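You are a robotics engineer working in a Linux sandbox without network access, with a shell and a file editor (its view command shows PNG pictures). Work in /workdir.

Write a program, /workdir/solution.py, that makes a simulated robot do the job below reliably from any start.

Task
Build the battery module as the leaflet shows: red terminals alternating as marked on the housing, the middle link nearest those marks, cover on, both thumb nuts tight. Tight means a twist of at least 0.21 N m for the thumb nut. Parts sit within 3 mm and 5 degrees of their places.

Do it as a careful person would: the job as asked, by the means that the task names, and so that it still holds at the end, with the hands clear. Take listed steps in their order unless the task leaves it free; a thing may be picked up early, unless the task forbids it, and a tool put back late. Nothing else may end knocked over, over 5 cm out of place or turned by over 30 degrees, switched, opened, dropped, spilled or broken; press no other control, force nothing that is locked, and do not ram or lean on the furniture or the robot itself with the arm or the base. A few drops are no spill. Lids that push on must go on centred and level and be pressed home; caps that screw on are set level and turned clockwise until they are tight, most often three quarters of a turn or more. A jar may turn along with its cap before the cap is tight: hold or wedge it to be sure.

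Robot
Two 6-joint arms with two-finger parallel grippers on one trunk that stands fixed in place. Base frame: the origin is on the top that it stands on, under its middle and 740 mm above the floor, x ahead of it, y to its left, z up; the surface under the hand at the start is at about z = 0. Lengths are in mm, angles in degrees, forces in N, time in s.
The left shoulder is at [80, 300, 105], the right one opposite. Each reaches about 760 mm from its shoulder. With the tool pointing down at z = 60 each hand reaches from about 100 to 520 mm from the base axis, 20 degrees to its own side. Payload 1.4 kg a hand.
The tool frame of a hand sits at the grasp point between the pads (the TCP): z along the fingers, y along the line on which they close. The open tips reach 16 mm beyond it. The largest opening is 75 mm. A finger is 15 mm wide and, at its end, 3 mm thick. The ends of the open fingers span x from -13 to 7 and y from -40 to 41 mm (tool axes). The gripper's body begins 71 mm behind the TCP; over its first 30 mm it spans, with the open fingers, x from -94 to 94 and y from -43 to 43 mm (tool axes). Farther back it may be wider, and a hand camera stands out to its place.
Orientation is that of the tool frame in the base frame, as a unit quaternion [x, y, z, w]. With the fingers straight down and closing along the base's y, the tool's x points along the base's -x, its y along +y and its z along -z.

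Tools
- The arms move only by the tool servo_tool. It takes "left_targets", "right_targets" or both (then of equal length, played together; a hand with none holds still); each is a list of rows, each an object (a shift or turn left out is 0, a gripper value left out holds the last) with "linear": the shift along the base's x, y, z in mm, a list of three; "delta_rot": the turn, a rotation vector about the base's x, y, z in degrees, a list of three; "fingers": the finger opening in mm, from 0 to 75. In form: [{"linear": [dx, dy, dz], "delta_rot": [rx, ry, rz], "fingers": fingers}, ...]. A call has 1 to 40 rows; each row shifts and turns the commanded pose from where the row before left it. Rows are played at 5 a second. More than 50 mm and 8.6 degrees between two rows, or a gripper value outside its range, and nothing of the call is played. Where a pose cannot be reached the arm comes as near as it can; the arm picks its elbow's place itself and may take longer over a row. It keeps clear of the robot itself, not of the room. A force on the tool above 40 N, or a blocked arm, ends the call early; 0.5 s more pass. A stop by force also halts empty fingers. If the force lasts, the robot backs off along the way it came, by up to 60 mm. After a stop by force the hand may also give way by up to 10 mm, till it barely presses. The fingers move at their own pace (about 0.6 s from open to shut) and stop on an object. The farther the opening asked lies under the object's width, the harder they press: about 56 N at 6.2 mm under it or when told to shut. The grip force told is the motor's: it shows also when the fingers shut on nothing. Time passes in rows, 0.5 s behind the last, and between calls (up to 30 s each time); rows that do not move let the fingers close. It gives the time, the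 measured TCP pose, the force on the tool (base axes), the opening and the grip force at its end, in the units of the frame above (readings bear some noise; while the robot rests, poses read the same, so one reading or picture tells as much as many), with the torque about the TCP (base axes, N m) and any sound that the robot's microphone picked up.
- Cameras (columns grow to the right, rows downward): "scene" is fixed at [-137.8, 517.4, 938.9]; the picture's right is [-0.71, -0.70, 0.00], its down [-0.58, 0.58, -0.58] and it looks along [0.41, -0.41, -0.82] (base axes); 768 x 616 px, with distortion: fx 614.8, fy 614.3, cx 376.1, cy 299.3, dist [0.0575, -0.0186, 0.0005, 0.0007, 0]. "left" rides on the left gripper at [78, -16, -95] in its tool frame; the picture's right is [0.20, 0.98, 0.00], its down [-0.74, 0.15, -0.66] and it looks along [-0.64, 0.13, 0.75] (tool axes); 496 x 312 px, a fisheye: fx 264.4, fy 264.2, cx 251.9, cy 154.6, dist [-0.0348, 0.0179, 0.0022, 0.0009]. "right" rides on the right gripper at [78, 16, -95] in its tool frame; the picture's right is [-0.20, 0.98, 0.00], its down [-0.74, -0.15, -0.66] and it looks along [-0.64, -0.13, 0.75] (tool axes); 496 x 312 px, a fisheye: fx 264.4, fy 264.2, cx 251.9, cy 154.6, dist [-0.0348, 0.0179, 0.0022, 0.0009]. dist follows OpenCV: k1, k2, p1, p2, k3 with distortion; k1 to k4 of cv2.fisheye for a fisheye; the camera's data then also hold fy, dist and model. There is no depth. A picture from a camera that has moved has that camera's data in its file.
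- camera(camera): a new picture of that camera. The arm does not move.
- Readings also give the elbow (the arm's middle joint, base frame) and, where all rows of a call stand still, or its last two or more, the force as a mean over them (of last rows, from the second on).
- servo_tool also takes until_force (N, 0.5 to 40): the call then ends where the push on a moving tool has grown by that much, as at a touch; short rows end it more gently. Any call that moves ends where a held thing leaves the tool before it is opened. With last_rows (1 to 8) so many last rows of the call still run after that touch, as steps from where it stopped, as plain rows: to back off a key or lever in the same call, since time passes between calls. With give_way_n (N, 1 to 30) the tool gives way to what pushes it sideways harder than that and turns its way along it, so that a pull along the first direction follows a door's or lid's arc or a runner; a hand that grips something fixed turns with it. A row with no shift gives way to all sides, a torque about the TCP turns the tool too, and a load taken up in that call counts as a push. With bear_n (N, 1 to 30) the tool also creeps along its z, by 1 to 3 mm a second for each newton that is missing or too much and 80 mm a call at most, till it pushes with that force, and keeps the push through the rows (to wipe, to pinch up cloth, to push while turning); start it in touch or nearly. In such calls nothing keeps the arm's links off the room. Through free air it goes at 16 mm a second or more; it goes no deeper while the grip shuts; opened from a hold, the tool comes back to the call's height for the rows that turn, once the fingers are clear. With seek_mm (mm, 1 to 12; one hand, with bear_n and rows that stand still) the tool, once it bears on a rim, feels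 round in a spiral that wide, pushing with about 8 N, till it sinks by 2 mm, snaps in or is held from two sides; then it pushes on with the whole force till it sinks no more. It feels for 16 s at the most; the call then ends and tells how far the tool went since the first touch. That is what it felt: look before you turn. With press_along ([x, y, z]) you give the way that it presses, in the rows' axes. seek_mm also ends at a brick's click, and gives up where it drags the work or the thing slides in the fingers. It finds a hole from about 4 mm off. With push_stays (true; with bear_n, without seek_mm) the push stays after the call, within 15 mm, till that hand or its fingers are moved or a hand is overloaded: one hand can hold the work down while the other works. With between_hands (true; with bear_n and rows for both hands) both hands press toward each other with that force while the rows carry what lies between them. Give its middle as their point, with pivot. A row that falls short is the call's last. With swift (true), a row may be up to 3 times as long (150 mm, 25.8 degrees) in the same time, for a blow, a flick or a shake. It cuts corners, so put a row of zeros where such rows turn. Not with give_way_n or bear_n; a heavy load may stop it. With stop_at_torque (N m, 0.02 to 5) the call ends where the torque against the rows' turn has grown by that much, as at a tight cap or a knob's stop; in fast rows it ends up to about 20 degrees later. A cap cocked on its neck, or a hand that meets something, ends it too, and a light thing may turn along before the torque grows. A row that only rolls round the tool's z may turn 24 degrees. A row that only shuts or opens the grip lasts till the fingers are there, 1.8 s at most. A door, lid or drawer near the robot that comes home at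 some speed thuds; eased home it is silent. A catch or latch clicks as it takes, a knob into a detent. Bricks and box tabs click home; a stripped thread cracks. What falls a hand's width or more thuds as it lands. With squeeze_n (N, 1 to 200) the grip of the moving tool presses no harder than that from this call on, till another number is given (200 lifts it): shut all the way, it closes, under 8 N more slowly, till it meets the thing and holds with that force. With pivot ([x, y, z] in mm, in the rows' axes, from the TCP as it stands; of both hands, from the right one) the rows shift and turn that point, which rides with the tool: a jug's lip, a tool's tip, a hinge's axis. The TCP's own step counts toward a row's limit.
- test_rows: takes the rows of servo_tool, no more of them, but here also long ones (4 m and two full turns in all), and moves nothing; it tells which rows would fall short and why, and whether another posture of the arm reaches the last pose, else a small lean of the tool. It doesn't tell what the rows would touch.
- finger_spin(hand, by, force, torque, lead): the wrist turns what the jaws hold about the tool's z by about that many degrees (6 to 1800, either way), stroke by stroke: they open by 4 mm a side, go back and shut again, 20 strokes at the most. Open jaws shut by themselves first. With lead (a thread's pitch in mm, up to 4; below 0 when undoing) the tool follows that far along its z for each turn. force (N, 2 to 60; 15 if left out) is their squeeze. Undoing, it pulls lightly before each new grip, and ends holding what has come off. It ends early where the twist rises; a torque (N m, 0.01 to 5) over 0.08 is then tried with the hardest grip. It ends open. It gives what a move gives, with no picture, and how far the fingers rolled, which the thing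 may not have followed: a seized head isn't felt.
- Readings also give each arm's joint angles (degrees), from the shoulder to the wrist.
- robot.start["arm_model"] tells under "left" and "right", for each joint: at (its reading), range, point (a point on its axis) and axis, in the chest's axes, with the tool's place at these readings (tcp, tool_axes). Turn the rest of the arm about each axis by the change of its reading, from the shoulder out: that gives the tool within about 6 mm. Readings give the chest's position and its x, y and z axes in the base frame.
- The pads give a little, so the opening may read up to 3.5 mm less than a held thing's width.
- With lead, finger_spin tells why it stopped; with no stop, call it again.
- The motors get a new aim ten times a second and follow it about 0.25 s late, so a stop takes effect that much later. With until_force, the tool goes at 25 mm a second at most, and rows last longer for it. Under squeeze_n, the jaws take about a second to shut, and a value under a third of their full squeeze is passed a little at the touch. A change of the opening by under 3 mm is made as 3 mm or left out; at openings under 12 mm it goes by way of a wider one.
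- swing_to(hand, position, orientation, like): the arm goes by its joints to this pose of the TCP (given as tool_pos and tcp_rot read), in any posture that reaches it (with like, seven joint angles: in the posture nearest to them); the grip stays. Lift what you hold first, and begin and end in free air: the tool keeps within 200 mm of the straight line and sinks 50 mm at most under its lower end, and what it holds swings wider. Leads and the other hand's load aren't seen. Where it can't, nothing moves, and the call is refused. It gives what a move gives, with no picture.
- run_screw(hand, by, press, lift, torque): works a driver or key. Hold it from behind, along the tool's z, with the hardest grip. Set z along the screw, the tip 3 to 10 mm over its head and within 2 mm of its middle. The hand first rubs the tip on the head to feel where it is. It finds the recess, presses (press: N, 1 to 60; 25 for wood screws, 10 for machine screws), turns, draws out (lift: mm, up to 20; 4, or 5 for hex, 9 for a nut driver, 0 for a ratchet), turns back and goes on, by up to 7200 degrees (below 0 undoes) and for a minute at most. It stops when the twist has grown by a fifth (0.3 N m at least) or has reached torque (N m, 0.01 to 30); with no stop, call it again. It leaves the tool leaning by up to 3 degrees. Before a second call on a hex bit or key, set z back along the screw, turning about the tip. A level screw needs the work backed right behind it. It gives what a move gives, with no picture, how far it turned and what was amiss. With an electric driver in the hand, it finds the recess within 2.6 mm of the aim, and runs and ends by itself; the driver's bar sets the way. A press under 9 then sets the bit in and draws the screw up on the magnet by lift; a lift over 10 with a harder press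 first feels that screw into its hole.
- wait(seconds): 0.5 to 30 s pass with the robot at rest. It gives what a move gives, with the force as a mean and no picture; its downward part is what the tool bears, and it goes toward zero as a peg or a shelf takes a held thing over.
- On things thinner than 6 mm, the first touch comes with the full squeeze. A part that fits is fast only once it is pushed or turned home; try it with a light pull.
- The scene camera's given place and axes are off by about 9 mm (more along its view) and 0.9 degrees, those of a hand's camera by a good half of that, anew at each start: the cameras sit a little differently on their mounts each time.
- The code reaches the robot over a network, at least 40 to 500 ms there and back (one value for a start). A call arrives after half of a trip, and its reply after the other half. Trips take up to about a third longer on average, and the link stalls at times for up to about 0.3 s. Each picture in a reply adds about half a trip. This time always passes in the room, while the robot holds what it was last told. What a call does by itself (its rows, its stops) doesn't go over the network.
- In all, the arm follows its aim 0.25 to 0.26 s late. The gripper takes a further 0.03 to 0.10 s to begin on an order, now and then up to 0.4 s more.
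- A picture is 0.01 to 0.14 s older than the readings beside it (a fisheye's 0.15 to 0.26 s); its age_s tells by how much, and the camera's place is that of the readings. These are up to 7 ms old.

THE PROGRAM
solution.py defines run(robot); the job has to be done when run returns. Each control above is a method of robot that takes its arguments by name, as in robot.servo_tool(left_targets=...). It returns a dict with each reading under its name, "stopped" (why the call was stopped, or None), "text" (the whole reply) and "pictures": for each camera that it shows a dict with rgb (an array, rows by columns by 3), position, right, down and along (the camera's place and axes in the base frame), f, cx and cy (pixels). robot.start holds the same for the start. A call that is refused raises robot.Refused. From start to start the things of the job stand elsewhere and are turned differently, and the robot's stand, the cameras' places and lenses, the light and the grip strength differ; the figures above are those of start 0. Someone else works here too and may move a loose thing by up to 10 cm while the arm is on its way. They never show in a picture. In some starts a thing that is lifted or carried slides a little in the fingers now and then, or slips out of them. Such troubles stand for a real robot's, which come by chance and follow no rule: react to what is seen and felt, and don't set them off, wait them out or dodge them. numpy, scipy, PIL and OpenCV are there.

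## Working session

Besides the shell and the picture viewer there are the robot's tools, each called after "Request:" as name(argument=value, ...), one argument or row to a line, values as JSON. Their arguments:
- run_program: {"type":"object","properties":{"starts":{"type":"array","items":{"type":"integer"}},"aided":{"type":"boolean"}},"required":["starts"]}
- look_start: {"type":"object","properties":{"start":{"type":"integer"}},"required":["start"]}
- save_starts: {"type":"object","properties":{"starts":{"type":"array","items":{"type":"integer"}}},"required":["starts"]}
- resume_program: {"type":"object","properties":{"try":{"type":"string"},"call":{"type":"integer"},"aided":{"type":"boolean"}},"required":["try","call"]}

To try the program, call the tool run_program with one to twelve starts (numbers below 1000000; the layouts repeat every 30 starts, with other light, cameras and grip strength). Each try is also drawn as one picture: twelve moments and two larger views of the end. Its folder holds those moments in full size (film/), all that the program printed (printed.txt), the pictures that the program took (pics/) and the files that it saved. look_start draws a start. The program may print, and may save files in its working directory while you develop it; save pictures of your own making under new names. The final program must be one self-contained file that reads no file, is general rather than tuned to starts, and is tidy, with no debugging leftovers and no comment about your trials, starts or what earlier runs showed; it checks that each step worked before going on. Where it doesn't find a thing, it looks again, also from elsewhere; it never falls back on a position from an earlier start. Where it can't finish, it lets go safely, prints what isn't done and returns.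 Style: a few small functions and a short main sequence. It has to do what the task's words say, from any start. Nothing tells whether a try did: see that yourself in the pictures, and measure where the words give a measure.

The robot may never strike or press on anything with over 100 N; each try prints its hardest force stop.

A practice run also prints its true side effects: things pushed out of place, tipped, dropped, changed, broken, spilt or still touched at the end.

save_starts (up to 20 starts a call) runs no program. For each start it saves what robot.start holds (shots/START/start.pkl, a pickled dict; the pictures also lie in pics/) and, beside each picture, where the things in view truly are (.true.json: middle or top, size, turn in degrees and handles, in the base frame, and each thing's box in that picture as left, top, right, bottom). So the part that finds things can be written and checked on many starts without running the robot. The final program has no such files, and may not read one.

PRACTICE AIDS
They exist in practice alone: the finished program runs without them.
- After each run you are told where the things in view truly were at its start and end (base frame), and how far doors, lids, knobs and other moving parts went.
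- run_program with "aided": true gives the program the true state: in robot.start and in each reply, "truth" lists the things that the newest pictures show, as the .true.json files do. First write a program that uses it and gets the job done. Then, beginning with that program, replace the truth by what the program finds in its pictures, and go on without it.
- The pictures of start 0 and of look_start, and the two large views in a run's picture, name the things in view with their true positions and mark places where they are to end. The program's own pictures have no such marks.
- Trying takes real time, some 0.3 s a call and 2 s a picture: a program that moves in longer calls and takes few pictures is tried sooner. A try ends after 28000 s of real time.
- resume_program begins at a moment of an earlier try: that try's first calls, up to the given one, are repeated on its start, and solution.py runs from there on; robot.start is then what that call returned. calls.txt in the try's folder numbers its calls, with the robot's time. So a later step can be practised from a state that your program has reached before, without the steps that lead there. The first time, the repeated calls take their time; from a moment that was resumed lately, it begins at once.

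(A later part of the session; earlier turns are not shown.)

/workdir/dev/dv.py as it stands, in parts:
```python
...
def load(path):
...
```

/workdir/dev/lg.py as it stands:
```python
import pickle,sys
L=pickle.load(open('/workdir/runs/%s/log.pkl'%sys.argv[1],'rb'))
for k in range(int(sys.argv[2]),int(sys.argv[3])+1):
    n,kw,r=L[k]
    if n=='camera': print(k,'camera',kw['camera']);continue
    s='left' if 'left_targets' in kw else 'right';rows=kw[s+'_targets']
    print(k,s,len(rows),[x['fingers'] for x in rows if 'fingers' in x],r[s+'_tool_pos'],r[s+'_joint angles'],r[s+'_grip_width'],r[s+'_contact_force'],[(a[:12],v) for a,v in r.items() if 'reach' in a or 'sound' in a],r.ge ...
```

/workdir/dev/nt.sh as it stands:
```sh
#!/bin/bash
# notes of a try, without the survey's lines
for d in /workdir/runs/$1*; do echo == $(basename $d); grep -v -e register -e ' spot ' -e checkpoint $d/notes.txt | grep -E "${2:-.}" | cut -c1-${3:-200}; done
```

```bash
cd /workdir/dev; ./nt.sh 020_start66 'measure|miss|tap|lowered|MISH' 260 | awk -F'[[ ]' '$2>=537' | cut -c1-200 | sed 's/^\[\([0-9]*\) c[0-9]* r[0-9]*\]/\1/' | head -50; python3 lg.py 020_start66 538 562
```

```text
544 measure nut 0.55 [(25, 36), (1, 7), (4, 9), (178, 265)] [1.8 0.5 -4.8 2.1 -7.7 0 ] [0 1.1 -5.8 -0.1 2.2 0 ] [0.6 0.3 0.1 0.1 0.1 -0.1] [-0.1 0.3 -0.1 0.1 0 0 ]
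544 miss [2.61 2.49 -11.7 -0.48 3.23 0.14]
548 measure nut 0.45 [(18, 39), (4, 12), (8, 11), (179, 265)] [1.4 0.4 0.6 2.1 -7.7 0.1] [0.1 0.2 1.1 2.1 -7.4 0.1] [0.3 0.5 0 0 -0.1 0.1] [-0.9 0.3 -0.2 0 0.1 0.1]
548 miss [-0.39 -0.43 1.06 2.07 -7.18 -0.26]
553 measure nut 0.41 [(19, 41), (9, 16), (6, 11), (179, 266)] [3.6 1 0.4 2.1 -7.7 0.1] [1 0.3 0 1.7 -1.4 0.1] [0.1 0.1 -0.1 0 0 0 ] [-0.4 -0.2 -0.4 0 0 0.1]
553 miss [-0.26 -0.88 1.59 1.61 -1.31 0.01]
557 measure nut 0.57 [(23, 37), (12, 18), (6, 8), (178, 266)] [0.6 0.2 -0.4 -0.5 1.9 -0.1] [-1.8 -0.2 0 -2.7 8.8 -0.1] [0.1 0 -0.5 -0.1 0 0 ] [-0.5 0 -0.2 0 0 0.1]
557 miss [-1.71 -0.38 0.38 -2.8 8.82 -0.28]
561 tap 0 [-0.6 1 15.8 0.1 -0.1 0 ] [0 0 0 0 0 -0.]
562 lowered -1 [1.1 1.2 11 -0.5 -1.5 0.2] [1.1 -1.5 3.5]
566 tap 1 [1.6 -0.3 13.8 0 0.2 0 ] [0 0 0 0 0 -0.]
567 lowered -1 [1 0.6 11.1 -0.5 -1.5 0.2] [2.1 -0.6 3.1]
571 tap 2 [0.3 1.1 16.6 0 0.1 0 ] [0 0 0 0 0 -0.]
572 lowered -1 [0.7 0.8 11 -0.6 -1.6 0.1] [-0.5 -0.2 1.1]
574 tap 3 [-0.9 -1.2 17 -0.1 -0.1 -0.1] [0 0 0 0 0 -0.]
575 lowered -1 [-0.2 1.7 10.8 -0.3 -1.5 0.2] [-1.8 0.9 1.5]
578 measure nut 0.46 [(19, 37), (7, 12), (7, 12), (178, 267)] [1.4 0.4 0.5 2 -7.7 0.2] [-0.1 0 0.5 1.6 -8 0.2] [0.5 0.2 0.3 0.2 -0.1 -0.1] [-0.2 0.2 -0.2 0 0 0.1]
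578 miss [0.39 0.94 -1.52 1.59 -7.78 0.37]
581 measure nut 0.38 [(16, 41), (7, 16), (7, 11), (182, 268)] [3.5 0.9 0.3 2 -7.7 0.2] [1.9 0.7 -0.9 1.4 -0.7 0.2] [0.1 -0.1 -0.1 -0.1 0 -0.1] [-0.1 0 -0.5 0 0 0.1]
581 measure nut 0.31 [(12, 40), (7, 16), (8, 15), (184, 268)] [6.6 1.7 -1.1 2.5 -9.7 0.2] [3.8 1.2 -0.1 2.9 -9 0.2] [0 -0.4 0.6 0 0 0 ] [-0.1 -0.2 -0.6 -0.1 0 0.1]
581 miss [4.24 1.38 1.76 3.39 -9.28 0.31]
584 measure nut 0.50 [(20, 41), (16, 25), (11, 12), (178, 268)] [0.8 0.2 -1.9 -1.5 5.8 -0.2] [-3.6 -0.2 -0.6 -1.3 14.7 -0.4] [0.5 -0.2 0 -0.1 0 -0.1] [-0.2 0 0 0 0 0 ]
584 miss [-3.78 -1.12 1.89 -1.61 14.45 -0.4 ]
589 measure nut 0.34 [(14, 37), (9, 17), (4, 9), (179, 267)] [2.8 0.7 0.2 2 -7.7 0.6] [-0.2 0.1 0.4 1.6 -3.5 0.7] [0.1 -0.1 0.1 0 0 0 ] [-0.1 0.1 0.2 0 0 0.1]
589 measure nut 0.38 [(18, 41), (10, 17), (5, 12), (179, 267)] [3.4 0.9 0.3 2.5 -9.7 0.7] [0.9 0.2 0.7 1.4 -8.1 0.6] [0.1 -0.2 0.2 0 0 0.1] [0.1 -0.1 -0.1 0 0 0.1]
589 miss [1 -0.01 -1.61 1.79 -7.96 0.61]
592 tap 4 [1.7 0.5 14.8 0.1 0.2 -0.1] [0 0 0 0 0 -0.]
593 lowered -1 [0.9 1.1 5.8 -0.2 -1.1 0.1] [-2 0.2 0.2]
593 MISHAP a move is out of reach
600 measure nut 0.49 [(19, 37), (14, 23), (7, 8), (177, 266)] [1.3 0.3 -0.5 0 0 0 ] [1.2 1.5 -1.8 0.5 6 0.1] [0.4 0.5 0 0.1 -0.1 -0.1] [-0.4 -0.1 -0.4 0 0 0 ]
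600 miss [0.37 1.64 -4.2 0.34 6.84 0.12]
604 measure nut 0.32 [(12, 36), (13, 21), (6, 12), (183, 267)] [2.9 0.7 0.4 1.9 -7.7 0.8] [1.3 0.5 0.7 1.8 -7.3 0.8] [0.1 0.3 -0.2 0 -0.1 0 ] [-0.3 0.1 0 0 0 0.1]
604 measure nut 0.36 [(15, 38), (13, 21), (6, 13), (184, 267)] [3.6 0.9 0.6 2.3 -9.7 1 ] [1.3 -0.2 1.7 2.1 -10.5 1 ] [0.2 0.2 0.6 0.2 -0.1 0.1] [-0.3 0.2 -0.1 0 0 0 ]
604 miss [2.24 0.51 -0.73 2.17 -10.42 0.89]
609 measure nut 0.51 [(19, 40), (23, 32), (11, 11), (183, 267)] [-1 -0.4 -1.2 -1.9 7.7 -0.7] [-3.9 -0.4 0 -2.2 12.7 -0.7] [0.7 0.3 0.2 0 -0.1 -0.2] [-0.1 -0.2 0 0 0 0 ]
609 miss [-4.32 -0.72 1.18 -2.2 12.91 -0.84]
613 measure nut 0.41 [(16, 38), (12, 20), (7, 10), (179, 268)] [4.1 0.9 -0.2 1.8 -7.8 0.9] [1.2 0.8 0.1 1.3 -2.9 0.9] [0.4 0.4 -0.1 0 -0.1 -0.1] [-0.2 -0.3 -0.1 0 0 0.1]
613 miss [1.26 0.97 -3.1 1.47 -2.42 0.75]
617 tap 0 [-1 -0.1 15.6 0 0.1 -0.1] [0 0 0 0 0 -0.]
618 lowered -1 [0.4 0.1 11.7 -0.7 -1.4 -0.1] [-0.8 1.1 2.4]
619 tap 1 [1.7 0 16.3 -0.1 -0.2 0 ] [0 0 0 0 0 -0.]
620 lowered -1 [2.1 0.1 11.6 -0.6 -1.9 0.1] [0.6 -0.3 4 ]
621 tap 2 [0.2 0.3 16.4 -0.1 -0.3 0 ] [0 0 0 0 0 -0.]
622 lowered -1 [1.9 0.4 11.5 -0.6 -1.7 0 ] [3.1 -0.4 6.2]
623 tap 3 [-0.9 -0.5 15.7 0.1 -0.1 0 ] [0 0 0 0 0 -0.]
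624 lowered -1 [0.3 1 11.7 -0.5 -1.2 0 ] [0.5 -0.2 4.9]
627 measure nut 0.41 [(15, 39), (16, 21), (9, 12), (181, 268)] [0.9 0.4 1.4 1.7 -7.8 1 ] [1.1 0.7 0.5 1 -6.5 0.9] [0.2 -0.3 -0.5 -0.1 -0.1 0 ] [0.1 -0.1 -0.3 0 0 0 ]
627 miss [2.31 -0.22 0.58 1.21 -6.73 0.85]
630 measure nut 0.44 [(18, 39), (23, 32), (7, 9), (182, 268)] [1.3 0.2 -0.5 0 0 0 ] [0.5 0.3 -1.4 0 3.7 0 ] [0 0 0 0 0 -0.1] [-0.2 -0.3 -0.1 0 0 0.1]
630 miss [0.7 1.78 -0.32 -0.04 3.77 0.33]
538 left 5 [] [198.7, 192.2, 40.0] [52.8, -31.1, 0.0, 147.4, 49.6, 118.8, 64.8] 25.1 [0.2, -0.4, -3.5] [] 
539 left 23 [] [473.4, 227.9, 179.1] [14.5, 19.4, 0.0, 71.2, 66.0, 111.4, 41.5] 24.8 [-0.3, -0.3, 2.2] [] 
540 right 12 [] [356.6, -40.2, 191.5] [43.2, -13.1, 0.0, 118.3, 26.8, 79.7, -88.9] 75.1 [4.7, 2.7, 2.7] [] 
541 left 15 [] [475.8, 231.1, 167.2] [13.9, 19.1, 0.0, 74.2, 63.0, 111.1, 41.1] 24.8 [4.3, -1.8, 1.5] [] 
542 left 15 [] [475.7, 231.1, 168.7] [13.9, 18.9, 0.0, 74.2, 63.1, 111.2, 41.3] 24.8 [3.5, -0.7, -0.6] [] 
543 camera left
544 camera right
545 left 16 [] [471.3, 228.1, 179.8] [15.3, 16.3, 0.0, 76.1, 61.7, 113.4, 41.5] 24.8 [3.9, -0.5, 1.7] [] 
546 left 15 [] [471.7, 227.0, 179.9] [15.5, 16.2, 0.0, 76.2, 61.4, 113.6, 41.6] 24.8 [0.4, 0.1, -1.4] [] 
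547 camera left
548 camera right
549 left 16 [] [476.5, 231.2, 182.6] [12.6, 22.4, 0.0, 65.4, 70.6, 108.1, 41.6] 24.8 [4.0, -0.6, 1.6] [] 
550 left 15 [] [473.6, 228.5, 182.3] [12.9, 22.4, 0.0, 65.2, 71.3, 107.6, 41.7] 24.8 [4.7, -0.9, 2.6] [] 
551 left 15 [] [473.9, 228.4, 181.3] [12.9, 22.5, 0.0, 65.3, 71.2, 107.7, 41.7] 24.8 [2.1, -0.8, 1.1] [] 
552 camera left
553 camera right
554 left 15 [] [474.7, 231.4, 181.8] [11.7, 22.9, 0.0, 64.4, 71.8, 105.6, 41.3] 24.8 [-3.3, 0.5, -1.6] [] 
555 left 15 [] [474.3, 229.8, 180.4] [11.8, 22.9, 0.0, 64.7, 71.6, 105.3, 41.3] 24.8 [-3.8, 2.4, -3.1] [] 
556 camera left
557 camera right
558 left 17 [] [467.8, 226.3, 168.4] [15.1, 15.8, 0.0, 78.9, 60.1, 112.0, 41.6] 24.8 [0.8, -0.1, -1.0] [] 
559 left 15 [] [476.1, 228.1, 174.6] [15.0, 15.7, 0.0, 78.4, 58.6, 113.1, 41.6] 24.8 [0.9, -1.1, -1.5] [] 
560 left 15 [] [474.6, 228.3, 176.0] [15.0, 15.3, 0.0, 78.6, 58.6, 113.1, 41.6] 24.8 [1.9, -0.8, -0.4] [] 
561 left 15 [] [471.9, 229.4, 175.0] [14.9, 15.0, 0.0, 79.1, 58.8, 113.0, 41.5] 24.8 [2.4, -0.2, -0.4] [] 
562 left 15 [] [472.9, 230.2, 170.0] [14.9, 13.6, 0.0, 82.6, 55.3, 113.2, 41.5] 24.8 [1.1, -1.5, 3.5] [] 
```

```bash
cd /workdir/runs/; python3 -c "
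import cv2,numpy as np
a=cv2.imread('020_start68/v869_mea.jpg');b=cv2.imread('020_start66/v544_mea.jpg')
cv2.imwrite('/tmp/a.png',np.hstack([a[:,50:950],b[:,200:800]]))"
```

```text
(no output)
```

View /tmp/a.png

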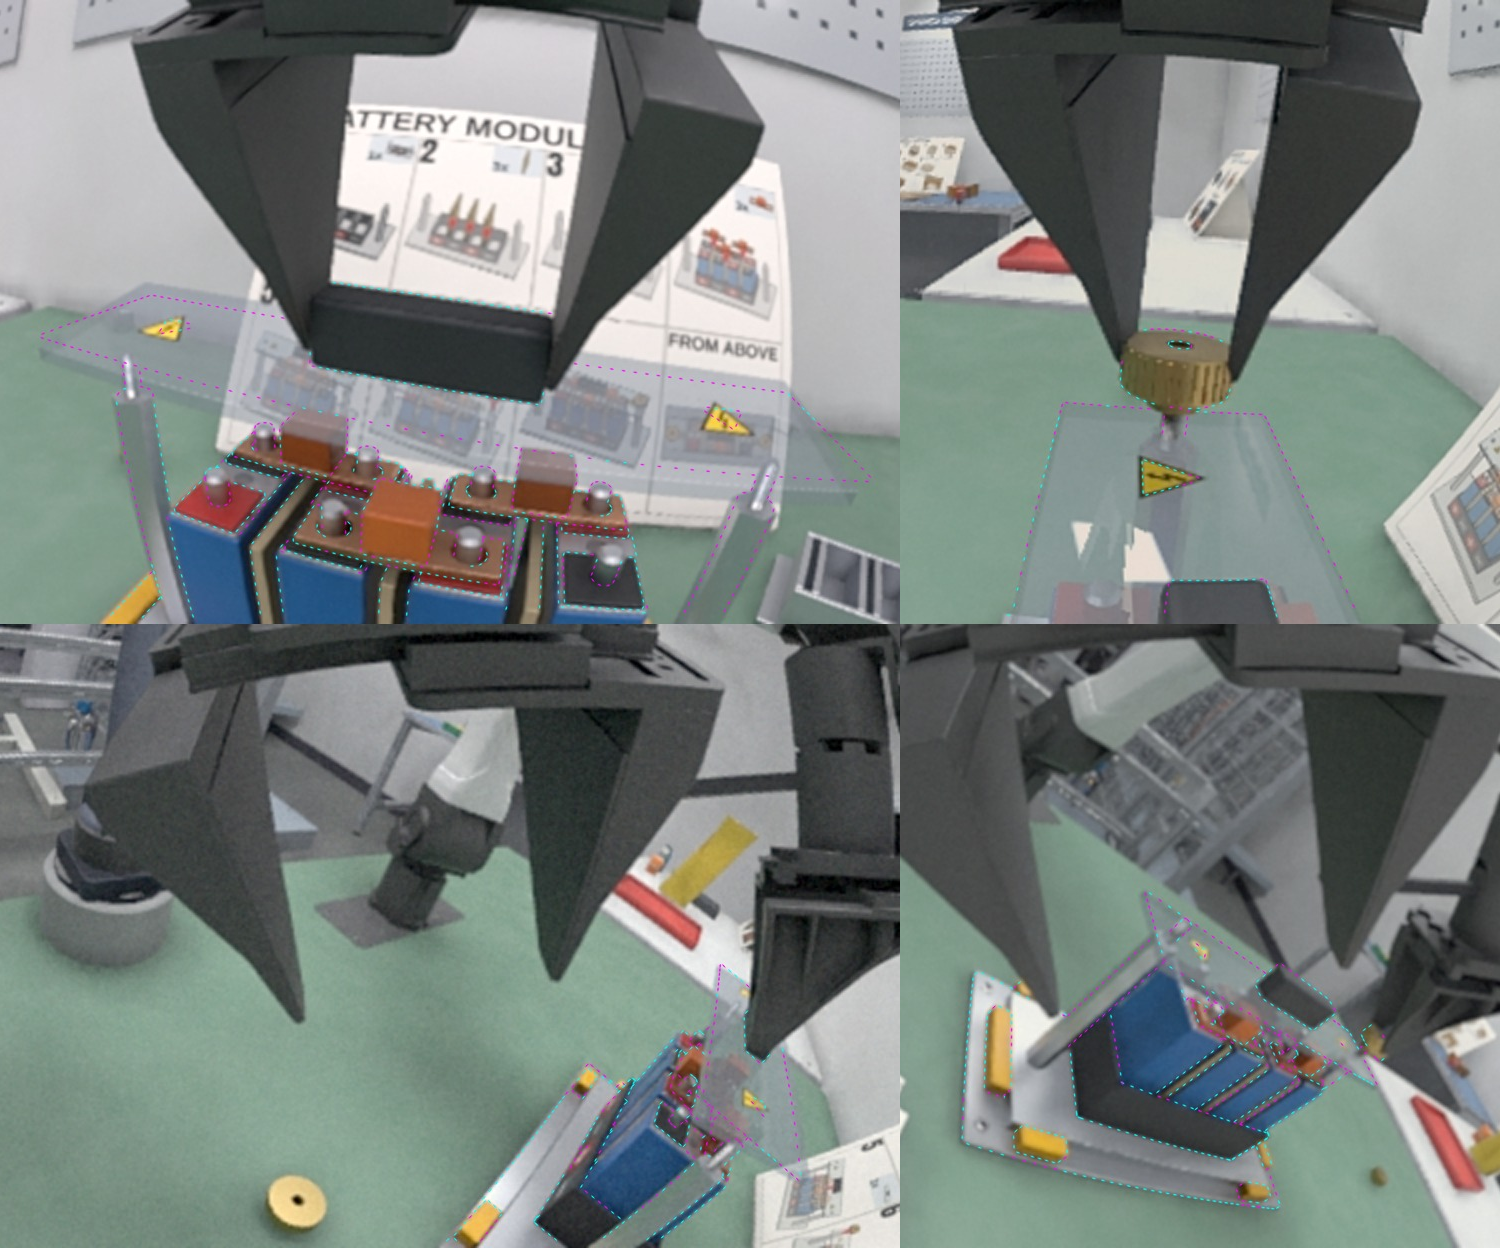

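```bash
cd /workdir/dev; python3 - <<'E'
import pickle
L=pickle.load(open('/workdir/runs/020_start66/log.pkl','rb'))
for k in (534,543,547,552,556,577,580,583,588):
    if 'truth' in L[k][2]: print(k,[(t['centre'],t['tilt']) for t in L[k][2]['truth'] if 'nut' in t['name']])
L=pickle.load(open('/workdir/runs/020_start68/log.pkl','rb'))
for k in (847,850,868,883):
    print(k,[(t['centre'],t['tilt']) for t in L[k][2]['truth'] if 'cover' in t['name']])
print(L[119][2]['text'][-300:])
print(L[120][2]['text'][-700:])
L=pickle.load(open('/workdir/runs/020_start89/log.pkl','rb'))
print(L[151][2]['text'][-700:])
E
python3 lg.py 020_start68 733 745;  python3 lg.py 020_start68 116 123; ./nt.sh 020_start68 'locate link' | head -2
```

```text
534 [([701.0, 447.0, 8.0], 0), ([206.0, 193.0, 8.0], 0)]
543 [([701.0, 447.0, 8.0], 0), ([478.0, 233.0, 153.0], 5)]
547 [([701.0, 447.0, 8.0], 0), ([475.0, 230.0, 165.0], 1)]
552 [([701.0, 447.0, 8.0], 0), ([476.0, 230.0, 166.0], 9)]
556 [([701.0, 447.0, 8.0], 0), ([476.0, 231.0, 165.0], 11)]
577 [([701.0, 447.0, 8.0], 0), ([476.0, 231.0, 163.0], 2)]
580 [([701.0, 447.0, 8.0], 0), ([477.0, 232.0, 165.0], 9)]
583 [([701.0, 447.0, 8.0], 0), ([475.0, 229.0, 166.0], 19)]
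588 [([701.0, 447.0, 8.0], 0), ([476.0, 231.0, 163.0], 6)]
847 [([374.0, 150.0, 163.0], 0)]
850 [([373.0, 149.0, 169.0], 7)]
868 [([372.0, 149.0, 168.0], 8)]
883 [([374.0, 150.0, 170.0], 9)]
grip_width: 74.9
right_grasp_force: 0.0
right_joint angles: [17.6, 42.7, 0.0, 38.5, 74.0, 46.2, 94.9]
right_elbow: [250.0, -239.9, 299.2]
left joints allow a turn about the tool's z of: [120.0, -120.0]
chest position: [0.2, -0.1, 105.0]
chest axes: [[1.0, 0.0, 0.0], [0.0, 1.0, 0.0], [0.0, 0.0, 1.0]]
left_grip_width: 0.0
left_grasp_force: 35.4
left_joint angles: [-18.6, 28.8, 0.0, 61.6, 64.7, 86.9, -2.8]
left_elbow: [199.0, 347.0, 336.0]
right_tool_pos: [495.5, -7.0, 248.6]
right_tcp_rot: [0.503, 0.758, 0.368, -0.193]
right_contact_force: [0.6, 0.6, 0.2]
right_moment: [0.04, 0.03, 0.0]
right_grip_width: 74.9
right_grasp_force: 0.0
right_joint angles: [17.7, 42.7, 0.0, 38.5, 74.0, 46.1, 94.9]
right_elbow: [250.1, -239.0, 299.0]
left joints allow a turn about the tool's z of: [120.0, -120.0]
chest position: [0.2, -0.1, 105.0]
chest axes: [[1.0, 0.0, 0.0], [0.0, 1.0, 0.0], [0.0, 0.0, 1.0]]
stopped in row 5 (left hand): the held thing left the tool; the commanded pose is now the measured one
8, -26.0]
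left_elbow: [113.0, 285.9, 367.0]
left hand out of reach, approached as far as the arm can: row 1 (row 1: the arm can't take that pose from this posture; short by 0.0 mm and 3.0 degrees)
right_tool_pos: [302.8, 82.4, 202.1]
right_tcp_rot: [0.806, -0.451, 0.093, -0.371]
right_contact_force: [-0.5, -4.9, -2.0]
right_mean force: [-1.01, -4.89, -1.65]
right_moment: [-0.11, 0.04, 0.11]
right_grip_width: 74.9
right_grasp_force: 0.0
right_joint angles: [67.6, 8.0, 0.0, 92.3, 36.6, 104.6, -59.8]
right_elbow: [82.0, -248.1, 365.9]
left joints allow a turn about the tool's z of: [90.0, -150.0]
chest position: [-0.1, -0.1, 104.9]
chest axes: [[1.0, 0.0, 0.0], [0.0, 1.0, 0.0], [0.0, 0.0, 1.0]]
733 left 2 [36.0] [310.1, 286.4, 189.8] [8.2, -2.8, 0.0, 91.9, 80.9, 98.4, 2.8] 35.9 [-2.0, 0.1, 0.8] [] 
734 left 21 [] [174.1, -115.5, 73.7] [73.9, 23.8, 0.0, 87.9, 45.1, 88.1, 0.6] 35.9 [0.6, -0.2, 3.2] [] 
735 camera left
736 left 18 [] [179.5, -130.2, 41.9] [73.4, 28.9, 0.0, 87.7, 40.5, 87.1, -0.3] 35.9 [-0.2, 0.9, -0.3] [] 
737 camera left
738 left 16 [] [180.7, -140.6, 25.3] [73.5, 32.0, 0.0, 86.8, 38.3, 86.9, -0.2] 35.9 [0.1, -2.2, -0.3] [] 
739 left 15 [] [181.7, -139.2, 23.0] [73.4, 32.0, 0.0, 87.3, 37.8, 86.9, -0.1] 35.9 [0.1, -2.7, -0.6] [] 
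740 left 15 [] [181.8, -140.6, 25.2] [73.4, 31.9, 0.0, 87.0, 38.0, 86.9, -0.1] 35.9 [1.7, -3.7, 0.1] [] 
741 left 15 [] [180.4, -138.5, 25.9] [73.5, 31.8, 0.0, 87.0, 38.5, 87.0, 0.1] 35.9 [1.9, -5.5, -1.1] [] 
742 left 12 [] [182.0, -144.0, 28.7] [73.5, 31.9, 0.0, 86.4, 37.9, 87.0, 0.2] 35.9 [0.4, -0.4, 0.3] [] 
743 left 2 [0] [182.4, -144.0, 28.7] [73.5, 31.9, 0.0, 86.4, 37.9, 87.0, 0.2] 16.8 [0.2, -0.1, -0.3] [] 
744 left 5 [] [182.4, -144.0, 49.0] [73.4, 30.8, 0.0, 83.4, 41.8, 86.9, 0.2] 16.8 [1.1, 0.0, -3.0] [] 
745 left 27 [] [353.0, 160.1, 160.2] [26.9, 1.9, 0.0, 94.7, 63.5, 99.5, 27.2] 16.8 [-1.0, -1.2, 2.6] [] 
116 left 16 [] [512.7, 445.6, 95.4] [-18.7, 30.8, 0.0, 73.3, 49.4, 86.7, -3.1] 48.0 [-2.5, -0.5, -1.4] [] 
117 left 13 [] [515.9, 446.9, 90.5] [-18.7, 31.6, 0.0, 73.3, 48.6, 86.7, -3.0] 48.0 [-1.5, -0.1, 0.6] [] 
118 left 2 [0] [515.9, 446.9, 90.5] [-18.7, 31.6, 0.0, 73.3, 48.6, 86.7, -3.0] 25.7 [-2.0, 0.2, -0.4] [] 
119 left 6 [] [510.5, 444.5, 111.6] [-18.7, 32.6, 0.0, 66.4, 56.5, 86.8, -2.9] 25.7 [-10.2, -3.0, -6.6] [] 
120 left 21 [] [492.4, 438.7, 158.7] [-18.6, 28.8, 0.0, 61.6, 64.7, 86.9, -2.8] 0.0 [-0.2, 0.7, 0.4] [] stopped in row 5 (left hand): the held thing left the tool; the commanded pose is now the measured one
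121 left 1 [] [492.4, 438.7, 158.7] [-18.7, 28.8, 0.0, 61.6, 64.7, 86.9, -2.8] 0.0 [0.1, 0.0, 1.0] [] 
122 left 2 [12.0] [492.4, 438.9, 158.7] [-18.7, 28.8, 0.0, 61.5, 64.7, 86.8, -2.8] 12.1 [-2.6, -1.6, -1.2] [] 
123 left 11 [] [492.3, 438.5, 156.6] [-18.7, 28.7, 0.0, 62.1, 64.2, 86.8, -2.8] 12.1 [0.4, 0.3, 0.3] [] 
== 020_start68
[735 c2220 r2062] locate link 0.71 94 [0.8 -0.3 0 0 0 0.1] [0.2 -2.3 1.1 0.3 0.1 0.1]
```

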